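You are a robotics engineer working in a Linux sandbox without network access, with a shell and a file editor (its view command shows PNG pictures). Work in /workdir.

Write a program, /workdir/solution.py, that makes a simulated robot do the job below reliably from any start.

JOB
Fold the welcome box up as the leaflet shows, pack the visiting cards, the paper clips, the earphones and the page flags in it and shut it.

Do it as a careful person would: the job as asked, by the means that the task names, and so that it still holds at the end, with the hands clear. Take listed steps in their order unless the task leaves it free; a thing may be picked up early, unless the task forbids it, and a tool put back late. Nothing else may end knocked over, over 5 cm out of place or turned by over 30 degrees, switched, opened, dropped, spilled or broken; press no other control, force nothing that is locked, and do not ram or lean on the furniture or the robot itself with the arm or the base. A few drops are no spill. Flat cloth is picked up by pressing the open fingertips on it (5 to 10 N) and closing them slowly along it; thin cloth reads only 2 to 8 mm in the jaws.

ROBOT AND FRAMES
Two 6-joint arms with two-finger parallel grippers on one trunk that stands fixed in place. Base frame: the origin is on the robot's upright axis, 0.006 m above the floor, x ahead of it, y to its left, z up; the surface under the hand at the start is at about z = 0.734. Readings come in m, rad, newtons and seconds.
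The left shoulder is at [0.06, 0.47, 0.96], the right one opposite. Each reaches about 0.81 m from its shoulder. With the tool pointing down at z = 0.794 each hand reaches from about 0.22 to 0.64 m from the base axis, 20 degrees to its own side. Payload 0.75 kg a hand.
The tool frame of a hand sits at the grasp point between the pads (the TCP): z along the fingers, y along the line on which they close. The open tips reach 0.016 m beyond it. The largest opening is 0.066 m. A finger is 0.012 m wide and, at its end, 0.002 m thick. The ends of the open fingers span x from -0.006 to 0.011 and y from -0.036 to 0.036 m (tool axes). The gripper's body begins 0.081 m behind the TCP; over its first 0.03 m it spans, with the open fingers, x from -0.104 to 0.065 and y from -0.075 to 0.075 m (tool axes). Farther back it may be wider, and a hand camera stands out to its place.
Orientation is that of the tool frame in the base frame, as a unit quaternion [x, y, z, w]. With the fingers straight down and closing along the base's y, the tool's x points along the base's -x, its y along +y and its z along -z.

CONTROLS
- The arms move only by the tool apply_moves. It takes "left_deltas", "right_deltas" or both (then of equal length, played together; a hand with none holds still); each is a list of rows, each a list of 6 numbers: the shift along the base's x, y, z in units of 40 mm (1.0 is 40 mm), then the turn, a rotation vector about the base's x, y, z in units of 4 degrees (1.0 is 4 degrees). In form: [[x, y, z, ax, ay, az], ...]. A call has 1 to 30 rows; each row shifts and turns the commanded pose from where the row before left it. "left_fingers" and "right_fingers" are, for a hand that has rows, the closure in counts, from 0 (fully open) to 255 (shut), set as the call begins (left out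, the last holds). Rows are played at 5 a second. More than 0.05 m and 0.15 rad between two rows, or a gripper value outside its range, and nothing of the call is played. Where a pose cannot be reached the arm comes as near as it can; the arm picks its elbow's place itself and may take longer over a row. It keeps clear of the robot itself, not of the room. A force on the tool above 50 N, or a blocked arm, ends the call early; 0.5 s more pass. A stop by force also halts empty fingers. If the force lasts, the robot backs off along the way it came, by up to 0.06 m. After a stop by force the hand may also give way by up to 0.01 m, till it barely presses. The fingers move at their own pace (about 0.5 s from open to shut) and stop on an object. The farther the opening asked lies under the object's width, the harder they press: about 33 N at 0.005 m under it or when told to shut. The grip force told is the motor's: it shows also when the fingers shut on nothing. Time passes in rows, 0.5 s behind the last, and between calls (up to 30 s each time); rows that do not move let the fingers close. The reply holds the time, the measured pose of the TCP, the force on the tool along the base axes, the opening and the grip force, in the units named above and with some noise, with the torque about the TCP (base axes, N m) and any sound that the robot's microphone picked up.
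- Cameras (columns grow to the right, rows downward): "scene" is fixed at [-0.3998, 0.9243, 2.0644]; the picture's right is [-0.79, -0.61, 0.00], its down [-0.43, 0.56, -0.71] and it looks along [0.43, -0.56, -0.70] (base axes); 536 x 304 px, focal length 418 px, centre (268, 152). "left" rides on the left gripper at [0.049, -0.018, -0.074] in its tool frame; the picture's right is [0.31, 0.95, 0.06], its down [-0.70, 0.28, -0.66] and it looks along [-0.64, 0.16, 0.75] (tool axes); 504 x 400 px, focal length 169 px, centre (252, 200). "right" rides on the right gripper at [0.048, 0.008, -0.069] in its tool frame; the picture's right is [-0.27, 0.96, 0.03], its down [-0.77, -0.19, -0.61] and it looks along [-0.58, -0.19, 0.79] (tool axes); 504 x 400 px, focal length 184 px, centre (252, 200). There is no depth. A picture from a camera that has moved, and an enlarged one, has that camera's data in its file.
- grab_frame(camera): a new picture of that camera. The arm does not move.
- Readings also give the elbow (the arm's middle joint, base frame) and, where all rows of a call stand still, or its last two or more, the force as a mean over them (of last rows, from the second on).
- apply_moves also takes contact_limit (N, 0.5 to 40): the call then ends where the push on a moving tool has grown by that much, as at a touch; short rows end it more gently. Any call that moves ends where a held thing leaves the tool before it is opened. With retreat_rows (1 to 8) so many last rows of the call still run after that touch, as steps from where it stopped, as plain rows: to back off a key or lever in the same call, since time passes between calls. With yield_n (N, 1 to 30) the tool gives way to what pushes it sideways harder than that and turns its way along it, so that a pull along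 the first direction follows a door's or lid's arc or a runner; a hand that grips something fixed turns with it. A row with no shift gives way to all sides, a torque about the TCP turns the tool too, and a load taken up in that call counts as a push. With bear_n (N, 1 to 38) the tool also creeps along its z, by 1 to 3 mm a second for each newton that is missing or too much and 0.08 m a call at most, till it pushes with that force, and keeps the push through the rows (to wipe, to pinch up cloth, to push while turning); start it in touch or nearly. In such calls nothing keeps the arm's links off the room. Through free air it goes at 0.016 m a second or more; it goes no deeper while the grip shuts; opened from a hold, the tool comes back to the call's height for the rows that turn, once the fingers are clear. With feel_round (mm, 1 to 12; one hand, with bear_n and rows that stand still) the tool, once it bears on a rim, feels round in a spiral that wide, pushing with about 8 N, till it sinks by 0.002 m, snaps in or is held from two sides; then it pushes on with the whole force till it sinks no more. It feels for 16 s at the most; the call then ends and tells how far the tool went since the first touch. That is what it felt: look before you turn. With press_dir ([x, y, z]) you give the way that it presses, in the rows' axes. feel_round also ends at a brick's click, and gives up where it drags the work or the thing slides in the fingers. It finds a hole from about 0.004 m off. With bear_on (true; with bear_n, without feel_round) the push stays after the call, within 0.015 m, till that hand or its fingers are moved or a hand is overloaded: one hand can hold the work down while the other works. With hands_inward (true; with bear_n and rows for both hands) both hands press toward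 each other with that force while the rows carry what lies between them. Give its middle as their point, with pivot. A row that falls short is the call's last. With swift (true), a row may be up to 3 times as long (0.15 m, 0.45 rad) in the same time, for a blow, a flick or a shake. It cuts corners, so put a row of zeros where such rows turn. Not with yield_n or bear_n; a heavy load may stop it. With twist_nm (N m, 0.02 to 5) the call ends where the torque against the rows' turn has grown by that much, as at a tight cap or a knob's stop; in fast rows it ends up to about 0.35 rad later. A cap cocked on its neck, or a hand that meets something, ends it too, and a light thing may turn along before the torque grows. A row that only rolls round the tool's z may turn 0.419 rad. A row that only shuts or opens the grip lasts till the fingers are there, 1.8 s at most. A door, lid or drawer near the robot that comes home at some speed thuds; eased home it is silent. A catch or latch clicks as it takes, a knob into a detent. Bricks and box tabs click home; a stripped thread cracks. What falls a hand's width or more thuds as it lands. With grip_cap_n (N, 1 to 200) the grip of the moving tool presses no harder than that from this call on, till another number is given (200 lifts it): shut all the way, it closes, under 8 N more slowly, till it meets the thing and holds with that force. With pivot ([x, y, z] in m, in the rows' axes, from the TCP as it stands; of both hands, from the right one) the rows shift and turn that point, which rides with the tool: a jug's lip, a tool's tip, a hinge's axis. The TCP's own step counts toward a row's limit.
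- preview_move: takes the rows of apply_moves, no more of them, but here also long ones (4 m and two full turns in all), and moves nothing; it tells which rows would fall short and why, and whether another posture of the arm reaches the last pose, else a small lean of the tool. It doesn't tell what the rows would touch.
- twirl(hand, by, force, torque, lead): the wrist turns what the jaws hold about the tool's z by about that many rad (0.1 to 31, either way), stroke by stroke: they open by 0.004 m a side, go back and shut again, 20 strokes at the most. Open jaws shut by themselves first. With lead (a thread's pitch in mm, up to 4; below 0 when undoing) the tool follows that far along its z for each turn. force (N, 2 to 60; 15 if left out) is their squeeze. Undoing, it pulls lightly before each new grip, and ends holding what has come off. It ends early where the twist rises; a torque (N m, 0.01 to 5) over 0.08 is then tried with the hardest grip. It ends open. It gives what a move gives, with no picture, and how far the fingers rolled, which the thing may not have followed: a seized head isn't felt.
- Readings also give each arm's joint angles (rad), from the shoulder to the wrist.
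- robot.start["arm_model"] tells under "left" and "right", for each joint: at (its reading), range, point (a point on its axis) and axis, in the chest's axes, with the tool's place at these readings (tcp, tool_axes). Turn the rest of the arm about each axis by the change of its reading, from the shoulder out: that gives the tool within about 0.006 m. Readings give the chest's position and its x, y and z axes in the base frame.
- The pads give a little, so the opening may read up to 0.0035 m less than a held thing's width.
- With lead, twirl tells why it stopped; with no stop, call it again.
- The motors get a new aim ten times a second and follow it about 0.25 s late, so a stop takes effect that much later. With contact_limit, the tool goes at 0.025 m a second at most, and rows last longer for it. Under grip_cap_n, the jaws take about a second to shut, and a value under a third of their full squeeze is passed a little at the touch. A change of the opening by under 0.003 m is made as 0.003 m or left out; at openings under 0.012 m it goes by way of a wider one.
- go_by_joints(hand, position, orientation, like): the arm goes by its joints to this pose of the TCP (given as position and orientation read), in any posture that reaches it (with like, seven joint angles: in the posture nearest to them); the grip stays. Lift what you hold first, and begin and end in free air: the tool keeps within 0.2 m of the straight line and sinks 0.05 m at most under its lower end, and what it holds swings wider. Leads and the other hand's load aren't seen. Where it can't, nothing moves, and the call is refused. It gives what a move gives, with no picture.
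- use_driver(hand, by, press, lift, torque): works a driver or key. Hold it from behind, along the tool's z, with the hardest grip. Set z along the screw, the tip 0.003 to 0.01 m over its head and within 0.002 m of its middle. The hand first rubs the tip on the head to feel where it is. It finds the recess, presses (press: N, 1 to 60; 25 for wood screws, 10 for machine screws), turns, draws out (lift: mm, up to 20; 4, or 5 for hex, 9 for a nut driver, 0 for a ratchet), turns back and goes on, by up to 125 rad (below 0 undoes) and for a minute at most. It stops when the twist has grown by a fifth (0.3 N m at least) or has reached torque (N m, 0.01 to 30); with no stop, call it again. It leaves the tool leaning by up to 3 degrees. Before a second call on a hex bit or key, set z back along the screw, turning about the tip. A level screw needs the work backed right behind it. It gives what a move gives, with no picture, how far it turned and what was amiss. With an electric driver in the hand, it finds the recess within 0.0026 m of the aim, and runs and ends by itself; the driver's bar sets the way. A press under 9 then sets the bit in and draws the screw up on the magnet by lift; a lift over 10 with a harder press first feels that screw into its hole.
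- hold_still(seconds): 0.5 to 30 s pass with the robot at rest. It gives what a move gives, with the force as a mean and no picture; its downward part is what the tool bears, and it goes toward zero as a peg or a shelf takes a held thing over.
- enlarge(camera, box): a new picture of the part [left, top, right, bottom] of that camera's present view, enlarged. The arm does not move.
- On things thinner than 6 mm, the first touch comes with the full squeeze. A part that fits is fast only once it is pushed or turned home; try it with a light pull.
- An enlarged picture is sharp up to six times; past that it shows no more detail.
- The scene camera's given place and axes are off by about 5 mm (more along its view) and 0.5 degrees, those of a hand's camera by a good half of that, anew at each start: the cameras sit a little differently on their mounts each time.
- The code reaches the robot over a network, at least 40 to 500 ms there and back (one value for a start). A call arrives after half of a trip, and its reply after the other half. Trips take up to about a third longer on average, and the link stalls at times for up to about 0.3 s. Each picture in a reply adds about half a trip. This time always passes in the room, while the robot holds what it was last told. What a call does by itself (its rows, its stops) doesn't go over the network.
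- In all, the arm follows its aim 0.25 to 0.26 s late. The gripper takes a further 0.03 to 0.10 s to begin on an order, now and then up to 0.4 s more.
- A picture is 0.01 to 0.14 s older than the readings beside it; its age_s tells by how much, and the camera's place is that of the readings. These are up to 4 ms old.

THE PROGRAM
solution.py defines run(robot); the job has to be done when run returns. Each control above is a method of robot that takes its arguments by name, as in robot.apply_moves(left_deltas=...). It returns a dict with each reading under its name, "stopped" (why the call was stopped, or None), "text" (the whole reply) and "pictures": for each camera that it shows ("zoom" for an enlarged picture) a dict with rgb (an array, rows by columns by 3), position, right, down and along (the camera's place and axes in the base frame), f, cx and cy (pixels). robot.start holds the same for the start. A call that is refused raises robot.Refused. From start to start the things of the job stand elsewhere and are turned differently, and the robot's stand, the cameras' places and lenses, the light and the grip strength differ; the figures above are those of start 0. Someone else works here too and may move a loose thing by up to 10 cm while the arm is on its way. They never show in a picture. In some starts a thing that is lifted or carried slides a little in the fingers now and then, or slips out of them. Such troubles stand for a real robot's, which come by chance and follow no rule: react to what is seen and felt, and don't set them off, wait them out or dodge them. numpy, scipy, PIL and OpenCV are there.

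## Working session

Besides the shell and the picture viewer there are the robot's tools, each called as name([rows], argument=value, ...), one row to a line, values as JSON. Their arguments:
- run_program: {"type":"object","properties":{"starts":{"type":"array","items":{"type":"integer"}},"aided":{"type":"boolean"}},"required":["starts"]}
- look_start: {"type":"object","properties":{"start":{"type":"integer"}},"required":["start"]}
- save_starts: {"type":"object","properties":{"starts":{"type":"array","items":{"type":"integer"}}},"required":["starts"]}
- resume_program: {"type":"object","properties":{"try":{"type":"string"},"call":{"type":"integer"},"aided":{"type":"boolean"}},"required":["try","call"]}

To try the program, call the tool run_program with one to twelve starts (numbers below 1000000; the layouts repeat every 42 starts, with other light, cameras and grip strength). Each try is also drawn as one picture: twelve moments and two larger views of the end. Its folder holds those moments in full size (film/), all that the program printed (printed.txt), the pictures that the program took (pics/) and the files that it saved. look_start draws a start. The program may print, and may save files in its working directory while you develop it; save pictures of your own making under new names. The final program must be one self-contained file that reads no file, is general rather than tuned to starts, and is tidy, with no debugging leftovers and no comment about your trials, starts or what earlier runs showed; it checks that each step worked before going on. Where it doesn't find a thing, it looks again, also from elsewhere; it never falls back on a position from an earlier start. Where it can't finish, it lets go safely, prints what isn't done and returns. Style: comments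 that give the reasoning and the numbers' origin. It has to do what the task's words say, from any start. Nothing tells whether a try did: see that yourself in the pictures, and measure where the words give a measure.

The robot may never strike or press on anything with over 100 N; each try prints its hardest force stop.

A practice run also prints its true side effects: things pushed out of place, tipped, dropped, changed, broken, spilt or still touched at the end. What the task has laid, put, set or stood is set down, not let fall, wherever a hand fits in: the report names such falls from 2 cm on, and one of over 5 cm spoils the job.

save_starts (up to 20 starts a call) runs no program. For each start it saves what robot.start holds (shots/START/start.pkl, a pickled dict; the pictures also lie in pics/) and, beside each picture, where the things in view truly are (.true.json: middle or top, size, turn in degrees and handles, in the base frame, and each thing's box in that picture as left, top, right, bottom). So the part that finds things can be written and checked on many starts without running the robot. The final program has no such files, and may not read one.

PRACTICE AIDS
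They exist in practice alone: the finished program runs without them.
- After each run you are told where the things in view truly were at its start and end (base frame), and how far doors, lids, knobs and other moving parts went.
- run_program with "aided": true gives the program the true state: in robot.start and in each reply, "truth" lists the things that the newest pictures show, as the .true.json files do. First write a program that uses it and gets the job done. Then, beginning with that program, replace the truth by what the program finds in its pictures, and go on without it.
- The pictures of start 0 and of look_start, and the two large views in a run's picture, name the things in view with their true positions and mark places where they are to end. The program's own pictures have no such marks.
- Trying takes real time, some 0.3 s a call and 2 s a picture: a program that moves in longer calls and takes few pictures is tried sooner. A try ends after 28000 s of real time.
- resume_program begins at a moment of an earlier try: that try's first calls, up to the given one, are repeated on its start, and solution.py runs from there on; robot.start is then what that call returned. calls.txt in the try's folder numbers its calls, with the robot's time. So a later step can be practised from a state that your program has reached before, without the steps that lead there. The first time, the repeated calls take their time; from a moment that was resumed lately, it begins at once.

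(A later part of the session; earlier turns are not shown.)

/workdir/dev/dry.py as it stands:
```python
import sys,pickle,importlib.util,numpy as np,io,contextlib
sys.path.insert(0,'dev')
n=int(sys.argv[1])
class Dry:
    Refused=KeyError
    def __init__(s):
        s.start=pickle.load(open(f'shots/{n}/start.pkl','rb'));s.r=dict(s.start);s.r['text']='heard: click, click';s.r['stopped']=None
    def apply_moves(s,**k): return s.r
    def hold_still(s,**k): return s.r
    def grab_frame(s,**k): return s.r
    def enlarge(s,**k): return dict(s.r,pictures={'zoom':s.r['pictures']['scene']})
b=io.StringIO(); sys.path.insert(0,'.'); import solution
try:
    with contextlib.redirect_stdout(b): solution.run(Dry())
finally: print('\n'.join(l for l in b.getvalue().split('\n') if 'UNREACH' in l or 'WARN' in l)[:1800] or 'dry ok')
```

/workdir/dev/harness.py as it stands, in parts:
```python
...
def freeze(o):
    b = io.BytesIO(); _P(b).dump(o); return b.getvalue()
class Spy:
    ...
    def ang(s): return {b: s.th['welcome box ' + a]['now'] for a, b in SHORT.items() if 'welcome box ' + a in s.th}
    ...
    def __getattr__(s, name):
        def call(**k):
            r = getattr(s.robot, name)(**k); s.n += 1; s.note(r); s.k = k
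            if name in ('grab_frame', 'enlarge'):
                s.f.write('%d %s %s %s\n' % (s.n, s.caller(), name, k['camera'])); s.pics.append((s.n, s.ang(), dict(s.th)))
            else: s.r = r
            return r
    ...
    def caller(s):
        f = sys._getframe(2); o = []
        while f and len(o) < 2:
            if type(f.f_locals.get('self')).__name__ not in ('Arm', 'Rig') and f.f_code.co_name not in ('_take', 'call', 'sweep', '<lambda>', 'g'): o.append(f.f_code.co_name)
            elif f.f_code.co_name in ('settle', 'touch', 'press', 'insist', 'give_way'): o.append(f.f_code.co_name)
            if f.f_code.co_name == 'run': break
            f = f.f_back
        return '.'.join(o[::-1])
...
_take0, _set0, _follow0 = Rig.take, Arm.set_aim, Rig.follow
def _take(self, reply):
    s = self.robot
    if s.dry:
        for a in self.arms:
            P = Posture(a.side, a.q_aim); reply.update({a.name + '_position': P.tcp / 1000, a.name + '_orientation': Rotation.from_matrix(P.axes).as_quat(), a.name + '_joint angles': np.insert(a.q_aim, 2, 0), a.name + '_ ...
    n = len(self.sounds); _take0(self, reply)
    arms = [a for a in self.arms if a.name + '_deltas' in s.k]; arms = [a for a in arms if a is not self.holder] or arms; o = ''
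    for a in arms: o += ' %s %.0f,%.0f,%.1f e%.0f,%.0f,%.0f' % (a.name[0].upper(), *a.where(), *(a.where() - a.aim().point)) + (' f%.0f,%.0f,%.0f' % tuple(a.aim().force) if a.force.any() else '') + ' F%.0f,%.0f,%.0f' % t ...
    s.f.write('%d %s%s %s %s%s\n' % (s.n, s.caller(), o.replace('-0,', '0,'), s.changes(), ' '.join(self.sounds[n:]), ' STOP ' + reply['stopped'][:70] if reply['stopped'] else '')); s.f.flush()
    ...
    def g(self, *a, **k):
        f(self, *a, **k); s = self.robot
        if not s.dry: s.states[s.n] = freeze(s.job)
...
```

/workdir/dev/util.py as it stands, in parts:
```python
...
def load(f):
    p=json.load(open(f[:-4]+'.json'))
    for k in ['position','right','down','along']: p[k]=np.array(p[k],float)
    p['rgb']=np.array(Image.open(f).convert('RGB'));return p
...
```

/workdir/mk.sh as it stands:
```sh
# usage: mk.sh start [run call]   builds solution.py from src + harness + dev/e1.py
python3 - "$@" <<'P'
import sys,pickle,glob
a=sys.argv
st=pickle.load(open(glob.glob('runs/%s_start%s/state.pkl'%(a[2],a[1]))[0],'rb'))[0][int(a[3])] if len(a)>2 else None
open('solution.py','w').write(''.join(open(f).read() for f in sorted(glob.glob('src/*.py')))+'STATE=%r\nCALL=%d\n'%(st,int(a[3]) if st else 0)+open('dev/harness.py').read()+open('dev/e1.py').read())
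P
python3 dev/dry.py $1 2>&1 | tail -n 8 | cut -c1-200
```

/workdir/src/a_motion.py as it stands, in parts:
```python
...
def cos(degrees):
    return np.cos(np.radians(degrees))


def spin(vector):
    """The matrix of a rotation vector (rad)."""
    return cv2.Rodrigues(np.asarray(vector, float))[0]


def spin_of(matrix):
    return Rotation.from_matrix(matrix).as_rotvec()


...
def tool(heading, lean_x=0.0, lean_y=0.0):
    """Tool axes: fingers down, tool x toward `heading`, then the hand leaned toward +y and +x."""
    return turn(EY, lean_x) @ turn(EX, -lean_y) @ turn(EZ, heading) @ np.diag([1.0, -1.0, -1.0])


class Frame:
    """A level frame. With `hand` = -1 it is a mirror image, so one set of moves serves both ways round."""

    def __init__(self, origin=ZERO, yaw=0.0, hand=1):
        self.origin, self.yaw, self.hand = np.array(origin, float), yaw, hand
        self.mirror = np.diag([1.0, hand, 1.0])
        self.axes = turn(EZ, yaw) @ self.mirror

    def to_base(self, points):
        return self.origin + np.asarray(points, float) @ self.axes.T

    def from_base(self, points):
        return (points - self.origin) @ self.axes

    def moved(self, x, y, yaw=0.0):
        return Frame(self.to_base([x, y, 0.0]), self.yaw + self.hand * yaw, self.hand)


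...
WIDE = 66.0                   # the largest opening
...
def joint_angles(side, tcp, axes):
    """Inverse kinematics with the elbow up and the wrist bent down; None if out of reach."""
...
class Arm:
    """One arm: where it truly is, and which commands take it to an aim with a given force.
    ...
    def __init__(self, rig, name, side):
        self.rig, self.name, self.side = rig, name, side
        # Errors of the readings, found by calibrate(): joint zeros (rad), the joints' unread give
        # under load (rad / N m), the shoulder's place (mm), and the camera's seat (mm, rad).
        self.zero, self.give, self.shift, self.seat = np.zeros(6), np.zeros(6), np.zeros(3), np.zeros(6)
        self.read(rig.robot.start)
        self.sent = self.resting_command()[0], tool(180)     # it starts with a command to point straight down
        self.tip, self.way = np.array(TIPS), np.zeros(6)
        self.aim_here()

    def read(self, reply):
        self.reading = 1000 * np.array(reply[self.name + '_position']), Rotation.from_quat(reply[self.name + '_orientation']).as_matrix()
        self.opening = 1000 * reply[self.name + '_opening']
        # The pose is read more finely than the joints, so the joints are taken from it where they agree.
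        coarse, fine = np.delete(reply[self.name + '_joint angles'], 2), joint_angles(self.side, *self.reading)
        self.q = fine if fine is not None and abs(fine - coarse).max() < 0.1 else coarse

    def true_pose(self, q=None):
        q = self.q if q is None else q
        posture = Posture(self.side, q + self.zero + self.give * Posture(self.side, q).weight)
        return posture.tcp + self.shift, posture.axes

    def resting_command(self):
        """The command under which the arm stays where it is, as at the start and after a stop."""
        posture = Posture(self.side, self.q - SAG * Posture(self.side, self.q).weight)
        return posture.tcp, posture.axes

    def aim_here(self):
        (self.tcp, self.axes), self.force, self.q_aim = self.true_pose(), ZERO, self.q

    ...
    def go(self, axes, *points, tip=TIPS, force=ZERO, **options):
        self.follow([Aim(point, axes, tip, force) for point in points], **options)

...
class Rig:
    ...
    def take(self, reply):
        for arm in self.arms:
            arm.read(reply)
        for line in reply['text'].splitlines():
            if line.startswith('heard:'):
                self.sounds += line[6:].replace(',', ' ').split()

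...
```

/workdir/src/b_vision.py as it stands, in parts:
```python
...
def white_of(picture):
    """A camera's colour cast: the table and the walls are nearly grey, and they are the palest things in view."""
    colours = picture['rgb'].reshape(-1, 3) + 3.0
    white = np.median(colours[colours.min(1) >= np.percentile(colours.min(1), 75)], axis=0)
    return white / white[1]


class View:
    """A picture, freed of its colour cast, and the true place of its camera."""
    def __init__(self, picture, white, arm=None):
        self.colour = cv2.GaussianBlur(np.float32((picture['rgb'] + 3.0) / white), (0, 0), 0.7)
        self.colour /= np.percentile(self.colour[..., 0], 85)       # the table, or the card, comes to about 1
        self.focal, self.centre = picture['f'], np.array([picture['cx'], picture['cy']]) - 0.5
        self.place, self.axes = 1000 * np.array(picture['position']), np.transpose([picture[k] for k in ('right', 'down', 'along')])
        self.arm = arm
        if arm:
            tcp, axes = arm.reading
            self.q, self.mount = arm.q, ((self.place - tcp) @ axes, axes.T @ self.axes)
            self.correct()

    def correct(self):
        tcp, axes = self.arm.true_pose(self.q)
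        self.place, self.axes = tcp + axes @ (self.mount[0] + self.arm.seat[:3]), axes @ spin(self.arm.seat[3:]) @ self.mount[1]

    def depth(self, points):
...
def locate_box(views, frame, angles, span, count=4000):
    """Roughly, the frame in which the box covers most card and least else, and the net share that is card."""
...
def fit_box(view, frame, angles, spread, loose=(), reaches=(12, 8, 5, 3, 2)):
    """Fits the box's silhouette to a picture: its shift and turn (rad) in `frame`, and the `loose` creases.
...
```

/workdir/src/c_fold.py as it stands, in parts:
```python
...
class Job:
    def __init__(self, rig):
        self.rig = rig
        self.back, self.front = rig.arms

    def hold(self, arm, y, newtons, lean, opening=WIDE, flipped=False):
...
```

View /workdir/pics/m.png

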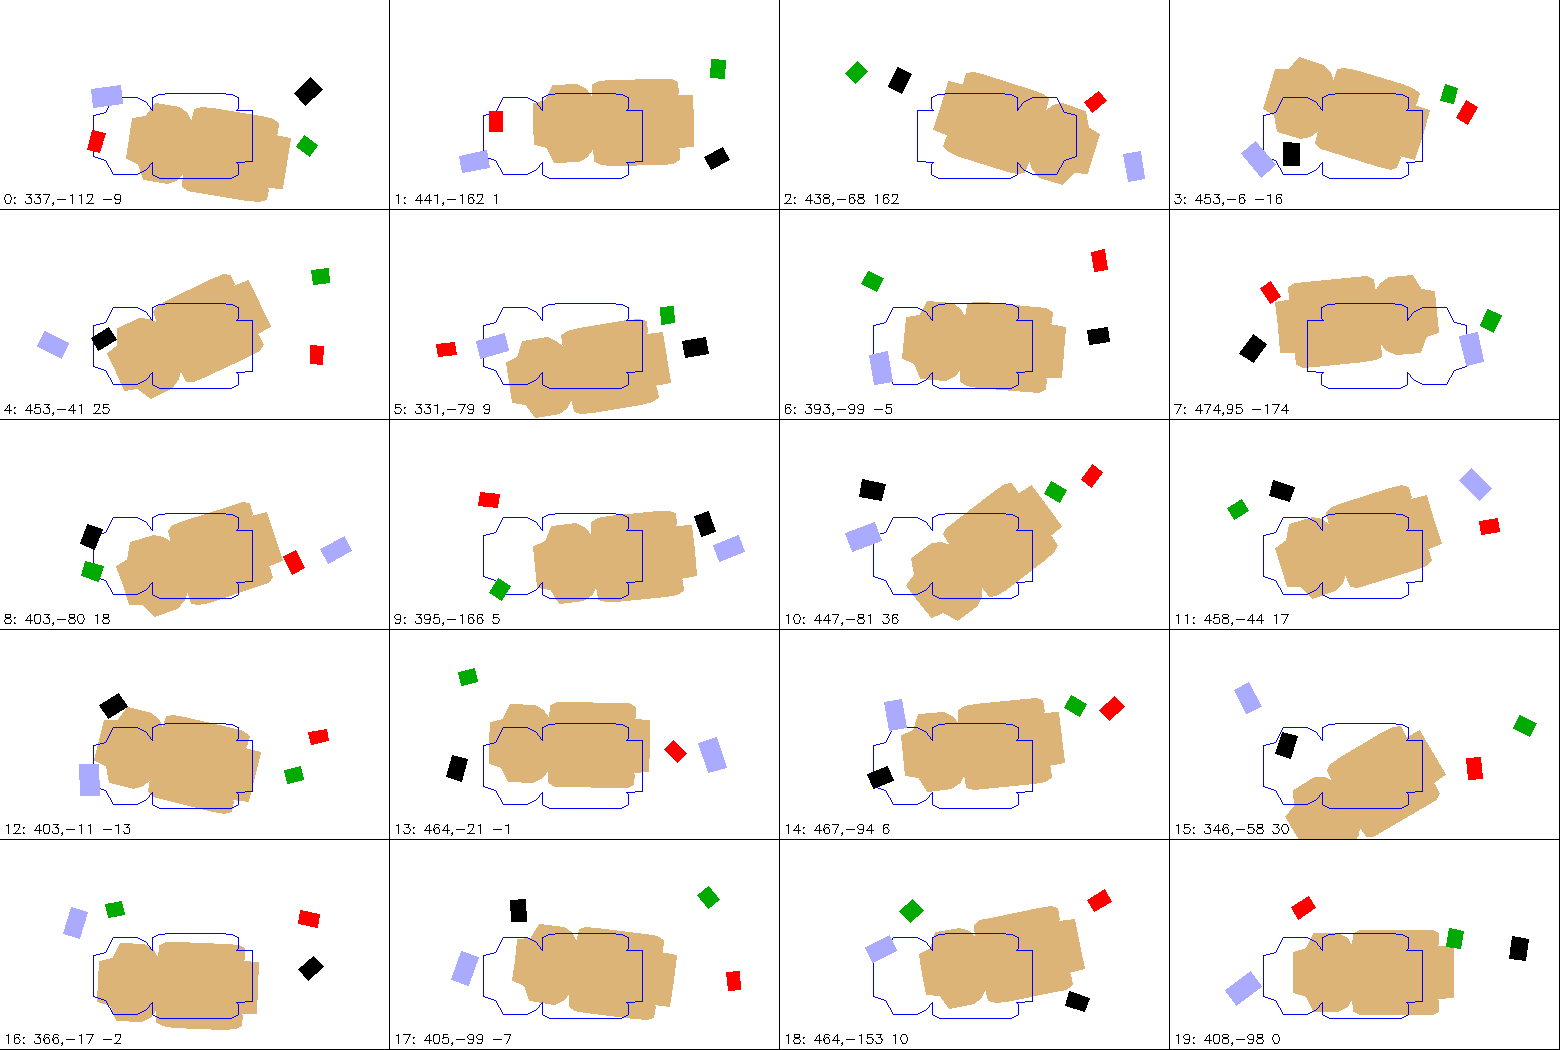

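```bash
cd /workdir && git -C /workdir status >/dev/null 2>&1 || echo nogit; mv src/c_fold.py src/d_fold.py && cat > src/c_eyes.py <<'E'


# ======================================================================== looking about

# Where the box is folded: from here both hands reach every panel with the leans that they need.
WORK_X = 396.0
# Poses for calibration, (heading, lean_x, lean_y) and place, for the arm on the +y side of the work place.
# They span the postures of the job, because what is left of the error grows with the distance from them.
SIGHTS = [((180, 0, 14), (0, 150, 160)), ((180, 0, 45), (0, 80, 110)), ((135, -15, 15), (0, 0, 170)),
          ((90, 10, 36), (70, 55, 110)), ((90, -10, 10), (-70, 55, 110)), ((90, 0, 55), (0, 60, 120)),
          ((180, 10, 0), (-20, 110, 150)), ((270, 10, 24), (60, 130, 110)), ((270, -10, 12), (-70, 130, 110)),
          ((270, 0, 40), (0, 0, 100))]
# How large the errors of the readings run, in the order of Arm.zero, give, shift and seat (the task
# gives some mm and 2 to 6 degrees in all; the forearm and the wrist have most of it).
ERRORS = np.array([12, 6, 8, 40, 20, 40] + [0, 0.5, 0.5, 5, 5, 0] + [3000] * 3 + [3000] * 3 + [4] * 3) / 1000


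class Eyes:
    def __init__(self, rig):
        self.rig = rig
        pictures = rig.robot.start['pictures']
        self.white = {name: white_of(picture) for name, picture in pictures.items()}

    def view(self, arm=None):
        name = arm.name if arm else 'scene'
        reply = self.rig.robot.grab_frame(camera=name)
        self.rig.take(reply)
        return View(reply['pictures'][name], self.white[name], arm)

    def visit(self, arm, lean, point):
        """Goes to a pose that is given for the arm on the +y side of the work place."""
        own = Frame([WORK_X, 0, self.rig.frame.origin[2]], 0, arm.side)
        frame = self.rig.frame
        arm.go(frame.axes.T @ own.axes @ tool(*lean) @ own.mirror @ frame.mirror, frame.from_base(own.to_base(point)), step=45, opening=WIDE)

    def park(self, arm):
        self.visit(arm, (180, 0, 0), (-20, 400, 220))

    def find_blank(self):
        views = [self.view(arm) for arm in (None, *self.rig.arms)]
        frame, _ = locate_box(views, Frame([WORK_X, 0, 740]), {}, (150, 250, 180), 12000)
        # The blank is symmetric, so one with its lid toward -y is the mirror image of one with it toward +y.
        hand = 1 if cos(frame.yaw) > 0 else -1
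        self.rig.frame = Frame(frame.origin, (frame.yaw + 90) % 180 - 90, hand)

    def calibrate(self):
        """Finds the errors of both arms' readings, with the flat blank as the target."""
        rig, sightings = self.rig, []
        for arm in rig.arms:
            self.park(arm)
        for arm in rig.arms:
            for lean, point in SIGHTS:
                self.visit(arm, lean, point)
                view = self.view(arm)
                frame, _ = locate_box([view], rig.frame, {}, (50, 50, 10), 1000)
                fit = fit_box(view, frame, {}, (20, 20, 20, 0.1, 0.1, 0.1), reaches=(25, 16, 12, 8, 5, 3, 2))
                print(arm.name, lean, fit.points, round(fit.share, 2))
                if fit.points > 60 and fit.share > 0.6:
                    # The arm itself stands within about 0.6 mm and 2 mrad of its model.
                    lever = np.eye(6)
                    lever[:3, 3:] = np.cross(np.eye(3), fit.shift - frame.from_base(arm.true_pose()[0])).T
                    scatter = fit.covariance + lever @ np.diag([0.6] * 3 + [0.002] * 3) ** 2 @ lever.T
                    sightings.append((view, (frame.to_base(fit.shift) - view.place) @ view.axes,
                                      view.axes.T @ frame.axes @ spin(fit.swing), np.linalg.cholesky(np.linalg.inv(scatter)).T))
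            self.park(arm)
        rough = rig.frame

        def misses(x):
            for arm, errors in zip(rig.arms, x[4:].reshape(2, -1) * ERRORS):
                arm.zero, arm.give, arm.shift, arm.seat = np.split(errors, [6, 12, 15])
            rig.frame = frame = Frame(rough.origin + x[:3], rough.yaw + x[3], rough.hand)
            found = []
            for view, origin, axes, weights in sightings:
                view.correct()
                found.append(weights @ np.append(frame.from_base(view.place + view.axes @ origin), spin_of(frame.axes.T @ view.axes @ axes)))
            return np.concatenate([*found, x[4:]])

        x = optimize.least_squares(misses, np.zeros(4 + 2 * len(ERRORS)), max_nfev=4).x
        x = optimize.least_squares(misses, x, loss='soft_l1', f_scale=2.0, max_nfev=6).x
        left = misses(x)[:6 * len(sightings)].reshape(-1, 6)
        print(np.sqrt((left ** 2).mean(1)))
        for arm in rig.arms:
            arm.aim_here()
E
python3 - <<'P'
import re
s=open('dev/harness.py').read()
s=s.replace("s.f.write('%d %s %s %s\\n' % (s.n, s.caller(), name, k['camera'])); s.pics.append((s.n, s.ang(), dict(s.th)))",
 "s.f.write('%d %s %s %s\\n' % (s.n, s.caller(), name, k['camera'])); s.pics.append(dict(n=s.n, caller=s.caller(), ang=s.ang(), th=dict(s.th), reply={**{a: b for a, b in r.items() if a not in ('truth', 'text')}, 'pictures': {c: {a: b for a, b in p.items() if a != 'rgb'} for c, p in r['pictures'].items()}}, job=None if s.dry else freeze(s.job)))")
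s=s.replace("    n = len(self.sounds); _take0(self, reply)\n","    n = len(self.sounds); _take0(self, reply)\n    if 'camera' in s.k: return\n")
open('dev/harness.py','w').write(s)
s=open('src/d_fold.py').read()
s=s.replace("        self.rig = rig\n        self.back, self.front = rig.arms\n","        self.rig, self.eyes = rig, Eyes(rig)\n        self.back, self.front = rig.arms\n")
open('src/d_fold.py','w').write(s)
P
cat > dev/e1.py <<'E'
def experiment(job):
    import time; e = job.eyes; t = time.process_time(); e.find_blank(); e.calibrate(); f = job.rig.frame; g = job.rig.robot.frame()
    print('cpu %.0f' % (time.process_time() - t), f.origin, '%.1f' % f.yaw, f.hand, 'true', g.origin[:2], job.rig.robot.th.get('welcome box', {}).get('foot_top_z'), '%.1f' % g.yaw)
    for a in job.rig.arms: print(a.zero * 1000, a.give * 1000, a.shift, a.seat * [1, 1, 1, 1000, 1000, 1000])
    for a in job.rig.arms:
        for lean, p in (((180, 0, 0), (-20, 350, 230)), ((180, -8, 0), (140, 350, 230))): e.visit(a, lean, p); e.view(a)
        for n in ('visiting cards', 'paper clips', 'earphones', 'page flags'):
            t = job.rig.robot.th.get(n)
            if t and t['centre'][1] * a.side > 0:
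                d = np.hypot(t['centre'][0] - .06, abs(t['centre'][1]) - .47); h = 180 + (t['yaw'] * a.side + 90) % 180 - 90
                for z in (110, 55): e.visit(a, (h, -max(0, d - .52) * 150, 0), (t['centre'][0] * 1000 - WORK_X, abs(t['centre'][1]) * 1000, z)); e.view(a)
                e.visit(a, (180, 0, 0), (50, 350, 150))
        e.park(a)
    e.view()
E
sh mk.sh 16
```

```text
nogit
dry ok
```

run_program(starts=[2,10,15,16], aided=true)

```text
start 2: the program crashed; ended at 0 s after 1 calls; force stops 0; side effects: none; picture: runs/048_start2/film.png
truly, at the start (base frame, m): welcome box middle [0.438, -0.068, 0.74], turned 163.0 degrees; visiting cards middle [0.3, -0.51, 0.749], turned -170.0 degrees; welcome box inside top [0.437, -0.069, 0.741], turned 163.0 degrees; paper clips middle [0.506, -0.385, 0.748], turned 129.0 degrees; earphones middle [0.575, 0.241, 0.749], turned -27.0 degrees; page flags middle [0.601, 0.379, 0.747], turned -44.0 degrees; welcome box right front ear middle [0.364, 0.068, 0.74], turned to -0.0 degrees (shut 90.0, open 0.0); welcome box right side middle [0.332, -0.034, 0.74], turned to 0.0 degrees (shut 90.0, open 0.0); welcome box lid middle [0.376, -0.265, 0.74], turned to 0.0 degrees (shut 90.0, open 0.0); welcome box left lid wing middle [0.471, -0.299, 0.74], turned to 0.0 degrees (shut 90.0, open 0.0); welcome box front wall middle [0.47, 0.034, 0.74], turned to -0.0 degrees (shut 90.0, open 0.0); welcome box wall top middle [0.478, 0.06, 0.74], turned to -0.0 degrees (shut 90.0, open 0.0); welcome box back wall middle [0.406, -0.169, 0.74], turned to -0.0 degrees (shut 90.0, open 0.0); welcome box inner wall middle [0.486, 0.087, 0.74], turned to 0.0 degrees (shut 90.0, open 0.0); welcome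 box left back ear middle [0.512, -0.202, 0.74], turned to 0.0 degrees (shut 90.0, open 0.0); welcome box lid flap middle [0.347, -0.357, 0.74], turned to 0.0 degrees (shut 90.0, open 0.0)
truly, at the end (base frame, m): welcome box middle [0.438, -0.068, 0.74], turned 163.0 degrees; visiting cards middle [0.3, -0.51, 0.749], turned -170.0 degrees; welcome box inside top [0.437, -0.069, 0.741], turned 163.0 degrees; paper clips middle [0.506, -0.385, 0.748], turned 129.0 degrees; earphones middle [0.575, 0.241, 0.749], turned -27.0 degrees; page flags middle [0.601, 0.379, 0.747], turned -44.0 degrees; welcome box right front ear middle [0.364, 0.068, 0.74], turned to -0.0 degrees (shut 90.0, open 0.0); welcome box right side middle [0.332, -0.034, 0.74], turned to 0.0 degrees (shut 90.0, open 0.0); welcome box lid middle [0.376, -0.265, 0.74], turned to 0.0 degrees (shut 90.0, open 0.0); welcome box left lid wing middle [0.471, -0.299, 0.74], turned to 0.0 degrees (shut 90.0, open 0.0); welcome box front wall middle [0.47, 0.034, 0.74], turned to -0.0 degrees (shut 90.0, open 0.0); welcome box wall top middle [0.478, 0.06, 0.74], turned to -0.0 degrees (shut 90.0, open 0.0); welcome box back wall middle [0.406, -0.169, 0.74], turned to -0.0 degrees (shut 90.0, open 0.0); welcome box inner wall middle [0.486, 0.087, 0.74], turned to 0.0 degrees (shut 90.0, open 0.0); welcome box left back ear middle [0.512, -0.202, 0.74], turned to 0.0 degrees (shut 90.0, open 0.0); welcome box lid flap middle [0.347, -0.357, 0.74], turned to 0.0 degrees (shut 90.0, open 0.0)
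truly, parts that move: welcome box right front ear turns from 90 (shut) to 0 (open) degrees: -0 at the start, -0 to -0 on the way, -0 at the end; welcome box right side turns from 90 (shut) to 0 (open) degrees: 0 at the start, 0 to 0 on the way, 0 at the end; welcome box lid turns from 90 (shut) to 0 (open) degrees: 0 at the start, 0 to 0 on the way, 0 at the end; welcome box left lid wing turns from 90 (shut) to 0 (open) degrees: 0 at the start, 0 to 0 on the way, 0 at the end; welcome box front wall turns from 90 (shut) to 0 (open) degrees: -0 at the start, -0 to -0 on the way, -0 at the end; welcome box wall top turns from 90 (shut) to 0 (open) degrees: -0 at the start, -0 to -0 on the way, -0 at the end; welcome box back wall turns from 90 (shut) to 0 (open) degrees: -0 at the start, -0 to -0 on the way, -0 at the end; welcome box inner wall turns from 90 (shut) to 0 (open) degrees: 0 at the start, 0 to 0 on the way, 0 at the end
Traceback (most recent call last):
  File "solution.py", line 938, in run
    try: experiment(job)
         ~~~~~~~~~~^^^^^
  File "solution.py", line 943, in experiment
    import time; e = job.eyes; t = time.process_time(); e.find_blank(); e.calibrate(); f = job.rig.frame; g = job.rig.robot.frame()
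                                                        ~~~~~~~~~~~~^^
  File "solution.py", line 602, in find_blank
    views = [self.view(arm) for arm in (None, *self.rig.arms)]
             ~~~~~~~~~^^^^^
  File "solution.py", line 589, in view
    self.rig.take(reply)
    ~~~~~~~~~~~~~^^^^^^^
  File "solution.py", line 892, in _take
    n = len(self.sounds); _take0(self, reply)
                          ~~~~~~^^^^^^^^^^^^^
  File "solution.py", line 287, in take
    arm.read(reply)
    ~~~~~~~~^^^^^^^
  File "solution.py", line 148, in read
    self.reading = 1000 * np.array(reply[self.name + '_position']), Rotation.from_quat(reply[self.name + '_orientation']).as_matrix()
                                   ~~~~~^^^^^^^^^^^^^^^^^^^^^^^^^
KeyError: 'left_position'

start 10: the program crashed; ended at 1 s after 1 calls; force stops 0; side effects: none; picture: runs/048_start10/film.png
truly, at the start (base frame, m): welcome box middle [0.447, -0.081, 0.745], turned 37.0 degrees; visiting cards middle [0.458, 0.356, 0.753], turned 111.0 degrees; welcome box inside top [0.446, -0.079, 0.746], turned 37.0 degrees; paper clips middle [0.653, -0.375, 0.753], turned -37.0 degrees; earphones middle [0.607, 0.329, 0.754], turned 79.0 degrees; page flags middle [0.602, -0.258, 0.752], turned -120.0 degrees; welcome box left front ear middle [0.423, -0.233, 0.745], turned to -0.0 degrees (shut 90.0, open 0.0); welcome box left side middle [0.358, -0.148, 0.745], turned to 0.0 degrees (shut 90.0, open 0.0); welcome box lid flap middle [0.265, 0.162, 0.745], turned to 0.0 degrees (shut 90.0, open 0.0); welcome box lid middle [0.323, 0.085, 0.745], turned to -0.0 degrees (shut 90.0, open 0.0); welcome box right lid wing middle [0.401, 0.148, 0.745], turned to 0.0 degrees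 (shut 90.0, open 0.0); welcome box front wall middle [0.511, -0.166, 0.745], turned to -0.0 degrees (shut 90.0, open 0.0); welcome box left back ear middle [0.295, -0.063, 0.745], turned to 0.0 degrees (shut 90.0, open 0.0); welcome box wall top middle [0.528, -0.188, 0.745], turned to -0.0 degrees (shut 90.0, open 0.0); welcome box inner wall middle [0.544, -0.21, 0.745], turned to -0.0 degrees (shut 90.0, open 0.0); welcome box left lid wing middle [0.24, 0.027, 0.745], turned to 0.0 degrees (shut 90.0, open 0.0)
truly, at the end (base frame, m): welcome box middle [0.447, -0.081, 0.745], turned 37.0 degrees; visiting cards middle [0.458, 0.356, 0.753], turned 111.0 degrees; welcome box inside top [0.446, -0.079, 0.746], turned 37.0 degrees; paper clips middle [0.653, -0.375, 0.753], turned -37.0 degrees; earphones middle [0.607, 0.329, 0.754], turned 79.0 degrees; page flags middle [0.602, -0.258, 0.752], turned -120.0 degrees; welcome box left front ear middle [0.423, -0.233, 0.745], turned to -0.0 degrees (shut 90.0, open 0.0); welcome box left side middle [0.358, -0.148, 0.745], turned to 0.0 degrees (shut 90.0, open 0.0); welcome box lid flap middle [0.265, 0.162, 0.745], turned to 0.0 degrees (shut 90.0, open 0.0); welcome box lid middle [0.323, 0.085, 0.745], turned to -0.0 degrees (shut 90.0, open 0.0); welcome box right lid wing middle [0.401, 0.148, 0.745], turned to 0.0 degrees (shut 90.0, open 0.0); welcome box front wall middle [0.511, -0.166, 0.745], turned to -0.0 degrees (shut 90.0, open 0.0); welcome box left back ear middle [0.295, -0.063, 0.745], turned to 0.0 degrees (shut 90.0, open 0.0); welcome box wall top middle [0.528, -0.188, 0.745], turned to -0.0 degrees (shut 90.0, open 0.0); welcome box inner wall middle [0.544, -0.21, 0.745], turned to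 -0.0 degrees (shut 90.0, open 0.0); welcome box left lid wing middle [0.24, 0.027, 0.745], turned to 0.0 degrees (shut 90.0, open 0.0)
truly, parts that move: welcome box left front ear turns from 90 (shut) to 0 (open) degrees: -0 at the start, -0 to -0 on the way, -0 at the end; welcome box left side turns from 90 (shut) to 0 (open) degrees: 0 at the start, 0 to 0 on the way, 0 at the end; welcome box lid flap turns from 90 (shut) to 0 (open) degrees: 0 at the start, 0 to 0 on the way, 0 at the end; welcome box lid turns from 90 (shut) to 0 (open) degrees: -0 at the start, -0 to -0 on the way, -0 at the end; welcome box right lid wing turns from 90 (shut) to 0 (open) degrees: 0 at the start, 0 to 0 on the way, 0 at the end; welcome box front wall turns from 90 (shut) to 0 (open) degrees: -0 at the start, -0 to -0 on the way, -0 at the end; welcome box left back ear turns from 90 (shut) to 0 (open) degrees: 0 at the start, 0 to 0 on the way, 0 at the end; welcome box wall top turns from 90 (shut) to 0 (open) degrees: -0 at the start, -0 to -0 on the way, -0 at the end
Traceback (most recent call last):
  File "solution.py", line 938, in run
    try: experiment(job)
         ~~~~~~~~~~^^^^^
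  File "solution.py", line 943, in experiment
    import time; e = job.eyes; t = time.process_time(); e.find_blank(); e.calibrate(); f = job.rig.frame; g = job.rig.robot.frame()
                                                        ~~~~~~~~~~~~^^
  File "solution.py", line 602, in find_blank
    views = [self.view(arm) for arm in (None, *self.rig.arms)]
             ~~~~~~~~~^^^^^
  File "solution.py", line 589, in view
    self.rig.take(reply)
    ~~~~~~~~~~~~~^^^^^^^
  File "solution.py", line 892, in _take
    n = len(self.sounds); _take0(self, reply)
                          ~~~~~~^^^^^^^^^^^^^
  File "solution.py", line 287, in take
    arm.read(reply)
    ~~~~~~~~^^^^^^^
  File "solution.py", line 148, in read
    self.reading = 1000 * np.array(reply[self.name + '_position']), Rotation.from_quat(reply[self.name + '_orientation']).as_matrix()
                                   ~~~~~^^^^^^^^^^^^^^^^^^^^^^^^^
KeyError: 'left_position'

start 15: the program crashed; ended at 0 s after 1 calls; force stops 0; side effects: none; picture: runs/048_start15/film.png
truly, at the start (base frame, m): welcome box middle [0.346, -0.058, 0.735], turned 31.0 degrees; visiting cards middle [0.613, 0.375, 0.744], turned 28.0 degrees; welcome box inside top [0.345, -0.057, 0.736], turned 31.0 degrees; paper clips middle [0.389, -0.35, 0.743], turned 6.0 degrees; earphones middle [0.463, 0.251, 0.744], turned 163.0 degrees; page flags middle [0.525, -0.511, 0.742], turned 63.0 degrees; welcome box inner wall middle [0.429, -0.197, 0.735], turned to -0.0 degrees (shut 90.0, open 0.0); welcome box wall top middle [0.415, -0.174, 0.735], turned to -0.0 degrees (shut 90.0, open 0.0); welcome box front wall middle [0.401, -0.15, 0.735], turned to -0.0 degrees (shut 90.0, open 0.0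); welcome box left front ear middle [0.306, -0.207, 0.735], turned to -0.0 degrees (shut 90.0, open 0.0); welcome box right front ear middle [0.497, -0.094, 0.735], turned to -0.0 degrees (shut 90.0, open 0.0); welcome box left side middle [0.251, -0.115, 0.735], turned to 0.0 degrees (shut 90.0, open 0.0); welcome box right back ear middle [0.387, 0.089, 0.735], turned to 0.0 degrees (shut 90.0, open 0.0); welcome box back wall middle [0.292, 0.033, 0.735], turned to -0.0 degrees (shut 90.0, open 0.0); welcome box right side middle [0.442, -0.002, 0.735], turned to -0.0 degrees (shut 90.0, open 0.0); welcome box right lid wing middle [0.325, 0.174, 0.735], turned to 0.0 degrees (shut 90.0, open 0.0)
truly, at the end (base frame, m): welcome box middle [0.346, -0.058, 0.735], turned 31.0 degrees; visiting cards middle [0.613, 0.375, 0.744], turned 28.0 degrees; welcome box inside top [0.345, -0.057, 0.736], turned 31.0 degrees; paper clips middle [0.389, -0.35, 0.743], turned 6.0 degrees; earphones middle [0.463, 0.251, 0.744], turned 163.0 degrees; page flags middle [0.525, -0.511, 0.742], turned 63.0 degrees; welcome box inner wall middle [0.429, -0.197, 0.735], turned to -0.0 degrees (shut 90.0, open 0.0); welcome box wall top middle [0.415, -0.174, 0.735], turned to -0.0 degrees (shut 90.0, open 0.0); welcome box front wall middle [0.401, -0.15, 0.735], turned to -0.0 degrees (shut 90.0, open 0.0); welcome box left front ear middle [0.306, -0.207, 0.735], turned to -0.0 degrees (shut 90.0, open 0.0); welcome box right front ear middle [0.497, -0.094, 0.735], turned to -0.0 degrees (shut 90.0, open 0.0); welcome box left side middle [0.251, -0.115, 0.735], turned to 0.0 degrees (shut 90.0, open 0.0); welcome box right back ear middle [0.387, 0.089, 0.735], turned to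 0.0 degrees (shut 90.0, open 0.0); welcome box back wall middle [0.292, 0.033, 0.735], turned to -0.0 degrees (shut 90.0, open 0.0); welcome box right side middle [0.442, -0.002, 0.735], turned to -0.0 degrees (shut 90.0, open 0.0); welcome box right lid wing middle [0.325, 0.174, 0.735], turned to 0.0 degrees (shut 90.0, open 0.0)
truly, parts that move: welcome box inner wall turns from 90 (shut) to 0 (open) degrees: -0 at the start, -0 to -0 on the way, -0 at the end; welcome box wall top turns from 90 (shut) to 0 (open) degrees: -0 at the start, -0 to -0 on the way, -0 at the end; welcome box front wall turns from 90 (shut) to 0 (open) degrees: -0 at the start, -0 to -0 on the way, -0 at the end; welcome box left front ear turns from 90 (shut) to 0 (open) degrees: -0 at the start, -0 to -0 on the way, -0 at the end; welcome box right front ear turns from 90 (shut) to 0 (open) degrees: -0 at the start, -0 to -0 on the way, -0 at the end; welcome box left side turns from 90 (shut) to 0 (open) degrees: 0 at the start, 0 to 0 on the way, 0 at the end; welcome box right back ear turns from 90 (shut) to 0 (open) degrees: 0 at the start, 0 to 0 on the way, 0 at the end; welcome box back wall turns from 90 (shut) to 0 (open) degrees: -0 at the start, -0 to -0 on the way, -0 at the end
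Traceback (most recent call last):
  File "solution.py", line 938, in run
    try: experiment(job)
         ~~~~~~~~~~^^^^^
  File "solution.py", line 943, in experiment
    import time; e = job.eyes; t = time.process_time(); e.find_blank(); e.calibrate(); f = job.rig.frame; g = job.rig.robot.frame()
                                                        ~~~~~~~~~~~~^^
  File "solution.py", line 602, in find_blank
    views = [self.view(arm) for arm in (None, *self.rig.arms)]
             ~~~~~~~~~^^^^^
  File "solution.py", line 589, in view
    self.rig.take(reply)
    ~~~~~~~~~~~~~^^^^^^^
  File "solution.py", line 892, in _take
    n = len(self.sounds); _take0(self, reply)
                          ~~~~~~^^^^^^^^^^^^^
  File "solution.py", line 287, in take
    arm.read(reply)
    ~~~~~~~~^^^^^^^
  File "solution.py", line 148, in read
    self.reading = 1000 * np.array(reply[self.name + '_position']), Rotation.from_quat(reply[self.name + '_orientation']).as_matrix()
                                   ~~~~~^^^^^^^^^^^^^^^^^^^^^^^^^
KeyError: 'left_position'

start 16: the program crashed; ended at 0 s after 1 calls; force stops 0; side effects: none; picture: runs/048_start16/film.png
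truly, at the start (base frame, m): welcome box middle [0.366, -0.017, 0.749], turned -2.0 degrees; visiting cards middle [0.567, 0.383, 0.758], turned -18.0 degrees; welcome box inside top [0.366, -0.015, 0.751], turned -2.0 degrees; paper clips middle [0.58, -0.365, 0.757], turned 79.0 degrees; earphones middle [0.421, -0.372, 0.759], turned 132.0 degrees; page flags middle [0.61, 0.256, 0.756], turned 101.0 degrees; welcome box back wall middle [0.371, 0.089, 0.749], turned to -0.0 degrees (shut 90.0, open 0.0); welcome box left back ear middle [0.26, 0.093, 0.749], turned to 0.0 degrees (shut 90.0, open 0.0); welcome box lid middle [0.375, 0.19, 0.749], turned to 0.0 degrees (shut 90.0, open 0.0); welcome box left lid wing middle [0.274, 0.197, 0.749], turned to 0.0 degrees (shut 90.0, open 0.0); welcome box left side middle [0.255, -0.013, 0.749], turned to 0.0 degrees (shut 90.0, open 0.0); welcome box right back ear middle [0.482, 0.084, 0.749], turned to 0.0 degrees (shut 90.0, open 0.0); welcome box right lid wing middle [0.476, 0.189, 0.749], turned to 0.0 degrees (shut 90.0, open 0.0); welcome box lid flap middle [0.379, 0.286, 0.749], turned to 0.0 degrees (shut 90.0, open 0.0); welcome box inner wall middle [0.36, -0.179, 0.749], turned to 0.0 degrees (shut 90.0, open 0.0); welcome box wall top middle [0.361, -0.151, 0.749], turned to -0.0 degrees (shut 90.0, open 0.0)
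truly, at the end (base frame, m): welcome box middle [0.366, -0.017, 0.749], turned -2.0 degrees; visiting cards middle [0.567, 0.383, 0.758], turned -18.0 degrees; welcome box inside top [0.366, -0.015, 0.751], turned -2.0 degrees; paper clips middle [0.58, -0.365, 0.757], turned 79.0 degrees; earphones middle [0.421, -0.372, 0.759], turned 132.0 degrees; page flags middle [0.61, 0.256, 0.756], turned 101.0 degrees; welcome box back wall middle [0.371, 0.089, 0.749], turned to -0.0 degrees (shut 90.0, open 0.0); welcome box left back ear middle [0.26, 0.093, 0.749], turned to 0.0 degrees (shut 90.0, open 0.0); welcome box lid middle [0.375, 0.19, 0.749], turned to 0.0 degrees (shut 90.0, open 0.0); welcome box left lid wing middle [0.274, 0.197, 0.749], turned to 0.0 degrees (shut 90.0, open 0.0); welcome box left side middle [0.255, -0.013, 0.749], turned to 0.0 degrees (shut 90.0, open 0.0); welcome box right back ear middle [0.482, 0.084, 0.749], turned to 0.0 degrees (shut 90.0, open 0.0); welcome box right lid wing middle [0.476, 0.189, 0.749], turned to 0.0 degrees (shut 90.0, open 0.0); welcome box lid flap middle [0.379, 0.286, 0.749], turned to 0.0 degrees (shut 90.0, open 0.0); welcome box inner wall middle [0.36, -0.179, 0.749], turned to 0.0 degrees (shut 90.0, open 0.0); welcome box wall top middle [0.361, -0.151, 0.749], turned to -0.0 degrees (shut 90.0, open 0.0)
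truly, parts that move: welcome box back wall turns from 90 (shut) to 0 (open) degrees: -0 at the start, -0 to -0 on the way, -0 at the end; welcome box left back ear turns from 90 (shut) to 0 (open) degrees: 0 at the start, 0 to 0 on the way, 0 at the end; welcome box lid turns from 90 (shut) to 0 (open) degrees: 0 at the start, 0 to 0 on the way, 0 at the end; welcome box left lid wing turns from 90 (shut) to 0 (open) degrees: 0 at the start, 0 to 0 on the way, 0 at the end; welcome box left side turns from 90 (shut) to 0 (open) degrees: 0 at the start, 0 to 0 on the way, 0 at the end; welcome box right back ear turns from 90 (shut) to 0 (open) degrees: 0 at the start, 0 to 0 on the way, 0 at the end; welcome box right lid wing turns from 90 (shut) to 0 (open) degrees: 0 at the start, 0 to 0 on the way, 0 at the end; welcome box lid flap turns from 90 (shut) to 0 (open) degrees: 0 at the start, 0 to 0 on the way, 0 at the end
Traceback (most recent call last):
  File "solution.py", line 938, in run
    try: experiment(job)
         ~~~~~~~~~~^^^^^
  File "solution.py", line 943, in experiment
    import time; e = job.eyes; t = time.process_time(); e.find_blank(); e.calibrate(); f = job.rig.frame; g = job.rig.robot.frame()
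                                                        ~~~~~~~~~~~~^^
  File "solution.py", line 602, in find_blank
    views = [self.view(arm) for arm in (None, *self.rig.arms)]
             ~~~~~~~~~^^^^^
  File "solution.py", line 589, in view
    self.rig.take(reply)
    ~~~~~~~~~~~~~^^^^^^^
  File "solution.py", line 892, in _take
    n = len(self.sounds); _take0(self, reply)
                          ~~~~~~^^^^^^^^^^^^^
  File "solution.py", line 287, in take
    arm.read(reply)
    ~~~~~~~~^^^^^^^
  File "solution.py", line 148, in read
    self.reading = 1000 * np.array(reply[self.name + '_position']), Rotation.from_quat(reply[self.name + '_orientation']).as_matrix()
                                   ~~~~~^^^^^^^^^^^^^^^^^^^^^^^^^
KeyError: 'left_position'
```

```bash
cd /workdir && python3 - <<'P'
import pickle,numpy as np
s=pickle.load(open('shots/16/start.pkl','rb'))
print(s['left_position'],s['left_orientation'],{k:v for k,v in s['pictures']['left'].items() if k!='rgb'})
t=open('src/b_vision.py').read()
t=t.replace("""            tcp, axes = arm.reading
            self.q, self.mount = arm.q, ((self.place - tcp) @ axes, axes.T @ self.axes)
            self.correct()
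""","""            axes = self.axes @ arm.mount[1].T
            self.q = joint_angles(arm.side, self.place - axes @ arm.mount[0], axes)
            self.correct()
""").replace("""        tcp, axes = self.arm.true_pose(self.q)
        self.place, self.axes = tcp + axes @ (self.mount[0] + self.arm.seat[:3]), axes @ spin(self.arm.seat[3:]) @ self.mount[1]
""","""        (tcp, axes), mount, seat = self.arm.true_pose(self.q), self.arm.mount, self.arm.seat
        self.place, self.axes = tcp + axes @ (mount[0] + seat[:3]), axes @ spin(seat[3:]) @ mount[1]
""").replace("self.place, self.axes = 1000 * np.array(picture['position']), np.transpose([picture[k] for k in ('right', 'down', 'along')])\n        self.arm = arm","(self.place, self.axes), self.arm = camera_pose(picture), arm")
open('src/b_vision.py','w').write(t)
t=open('src/a_motion.py').read()
t=t.replace("""        self.sent = self.resting_command()[0], tool(180) ""","""        (tcp, axes), camera = self.reading, camera_pose(rig.robot.start['pictures'][name])
        self.mount = (camera[0] - tcp) @ axes, axes.T @ camera[1]
        self.sent = self.resting_command()[0], tool(180) """)
t=t.replace("""class Frame:
""","""def camera_pose(picture):
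    axes = np.transpose([picture[name] for name in ('right', 'down', 'along')])
    return 1000 * np.array(picture['position']), spin(spin_of(axes))


class Frame:
""")
open('src/a_motion.py','w').write(t)
t=open('src/c_eyes.py').read()
t=t.replace("""        reply = self.rig.robot.grab_frame(camera=name)
        self.rig.take(reply)
        return View(reply['pictures'][name], self.white[name], arm)""","""        return View(self.rig.robot.grab_frame(camera=name)['pictures'][name], self.white[name], arm)""")
t=t.replace("frame.from_base(own.to_base(point)), step=45, opening=WIDE)","*[frame.from_base(own.to_base(point))] * 3, step=45, opening=WIDE)")
open('src/c_eyes.py','w').write(t)
t=open('dev/dry.py').read()
t=t.replace("def grab_frame(s,**k): return s.r","def grab_frame(s,**k): return dict(pictures=s.r['pictures'])").replace("dict(s.r,pictures={'zoom'","dict(pictures={'zoom'")
open('dev/dry.py','w').write(t)
P
sh mk.sh 16
```

```text
[0.3317, 0.1216, 1.0375] [0.002, 1.0, 0.01, -0.008] {'position': array([0.2808, 0.1038, 1.1074]), 'right': array([-0.2947,  0.9553,  0.0216]), 'down': array([0.7958, 0.2328, 0.5591]), 'along': array([ 0.5291,  0.1819, -0.8289]), 'f': 167.0, 'cx': 252.0, 'cy': 200.0, 'age_s': 0.083}
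dry ok
```

run_program(starts=[16], aided=true)

```text
start 16: the program ran to its end; ended at 124 s after 78 calls; force stops 0; side effects: none; picture: runs/049_start16/film.png
truly, at the start (base frame, m): welcome box middle [0.366, -0.017, 0.749], turned -2.0 degrees; visiting cards middle [0.567, 0.383, 0.758], turned -18.0 degrees; welcome box inside top [0.366, -0.015, 0.751], turned -2.0 degrees; paper clips middle [0.58, -0.365, 0.757], turned 79.0 degrees; earphones middle [0.421, -0.372, 0.759], turned 132.0 degrees; page flags middle [0.61, 0.256, 0.756], turned 101.0 degrees; welcome box back wall middle [0.371, 0.089, 0.749], turned to -0.0 degrees (shut 90.0, open 0.0); welcome box left back ear middle [0.26, 0.093, 0.749], turned to 0.0 degrees (shut 90.0, open 0.0); welcome box lid middle [0.375, 0.19, 0.749], turned to 0.0 degrees (shut 90.0, open 0.0); welcome box left lid wing middle [0.274, 0.197, 0.749], turned to 0.0 degrees (shut 90.0, open 0.0); welcome box left side middle [0.255, -0.013, 0.749], turned to 0.0 degrees (shut 90.0, open 0.0); welcome box right back ear middle [0.482, 0.084, 0.749], turned to 0.0 degrees (shut 90.0, open 0.0); welcome box right lid wing middle [0.476, 0.189, 0.749], turned to 0.0 degrees (shut 90.0, open 0.0); welcome box lid flap middle [0.379, 0.286, 0.749], turned to 0.0 degrees (shut 90.0, open 0.0); welcome box inner wall middle [0.36, -0.179, 0.749], turned to 0.0 degrees (shut 90.0, open 0.0); welcome box wall top middle [0.361, -0.151, 0.749], turned to -0.0 degrees (shut 90.0, open 0.0)
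truly, at the end (base frame, m): welcome box middle [0.366, -0.017, 0.749], turned -2.0 degrees; visiting cards middle [0.567, 0.383, 0.758], turned -18.0 degrees; welcome box inside top [0.366, -0.015, 0.751], turned -2.0 degrees; paper clips middle [0.58, -0.365, 0.757], turned 79.0 degrees; earphones middle [0.421, -0.372, 0.759], turned 132.0 degrees; page flags middle [0.61, 0.256, 0.756], turned 101.0 degrees; welcome box lid flap middle [0.379, 0.286, 0.749], turned to 0.0 degrees (shut 90.0, open 0.0); fuse module middle [0.5, 0.489, 0.766], turned -39.0 degrees; fuse block middle [0.403, 0.545, 0.758], turned -79.0 degrees; welcome box lid middle [0.375, 0.19, 0.749], turned to 0.0 degrees (shut 90.0, open 0.0); end block middle [0.44, 0.622, 0.763], turned -36.0 degrees; welcome box inner wall middle [0.36, -0.179, 0.749], turned to 0.0 degrees (shut 90.0, open 0.0); welcome box left lid wing middle [0.274, 0.197, 0.749], turned to 0.0 degrees (shut 90.0, open 0.0); mains module middle [0.598, 0.483, 0.766], turned -121.0 degrees; welcome box right lid wing middle [0.476, 0.189, 0.749], turned to 0.0 degrees (shut 90.0, open 0.0); welcome box wall top middle [0.361, -0.151, 0.749], turned to -0.0 degrees (shut 90.0, open 0.0)
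truly, parts that move: welcome box back wall turns from 90 (shut) to 0 (open) degrees: -0 at the start, -0 to -0 on the way, -0 at the end; welcome box left back ear turns from 90 (shut) to 0 (open) degrees: 0 at the start, 0 to 0 on the way, 0 at the end; welcome box lid turns from 90 (shut) to 0 (open) degrees: 0 at the start, 0 to 0 on the way, 0 at the end; welcome box left lid wing turns from 90 (shut) to 0 (open) degrees: 0 at the start, 0 to 0 on the way, 0 at the end; welcome box left side turns from 90 (shut) to 0 (open) degrees: 0 at the start, 0 to 0 on the way, 0 at the end; welcome box right back ear turns from 90 (shut) to 0 (open) degrees: 0 at the start, 0 to 0 on the way, 0 at the end; welcome box right lid wing turns from 90 (shut) to 0 (open) degrees: 0 at the start, 0 to 0 on the way, 0 at the end; welcome box lid flap turns from 90 (shut) to 0 (open) degrees: 0 at the start, 0 to 0 on the way, 0 at the end
left (180, 0, 14) 209 0.98
left (180, 0, 45) 138 0.95
left (135, -15, 15) 148 0.93
left (90, 10, 36) 170 0.94
left (90, -10, 10) 158 0.96
left (90, 0, 55) 150 0.93
left (180, 10, 0) 146 0.95
left (270, 10, 24) 150 0.93
left (270, -10, 12) 119 0.99
left (270, 0, 40) 138 0.89
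right (180, 0, 14) 149 0.94
right (180, 0, 45) 128 1.0
right (135, -15, 15) 167 0.99
right (90, 10, 36) 130 0.87
right (90, -10, 10) 157 0.93
right (90, 0, 55) 158 0.88
right (180, 10, 0) 120 0.95
right (270, 10, 24) 110 0.94
right (270, -10, 12) 88 0.88
right (270, 0, 40) 154 0.82
[0.6 0.4 1.1 0.7 0.9 0.6 1.1 0.4 0.7 1.2 0.5 1.9 0.6 1.7 2.6 0.7 1.2 2.3 1.8 0.9]
cpu 10 [370.2 -15.4 748.6] -2.2 1 true [366. -17.] [0.748, 0.751] -2.3
[-9.3 -0.8 -5.7 23.7 -9.  23.1] [-0.   0.2 -0.1 -2.8 -1.2  0. ] [-0.3  2.  -0.1] [ 0.5 -6.  -5.5 -3.3 -2.   0.2]
[-15.3   3.6  -7.6  48.8 -11.5 -48.1] [ 0.  -0.1 -0.2 -1.2 -2.7 -0. ] [ 0.3 -2.   0.1] [  6.6  -0.4  -2.   -0.9 -10.4  -0.3]
```

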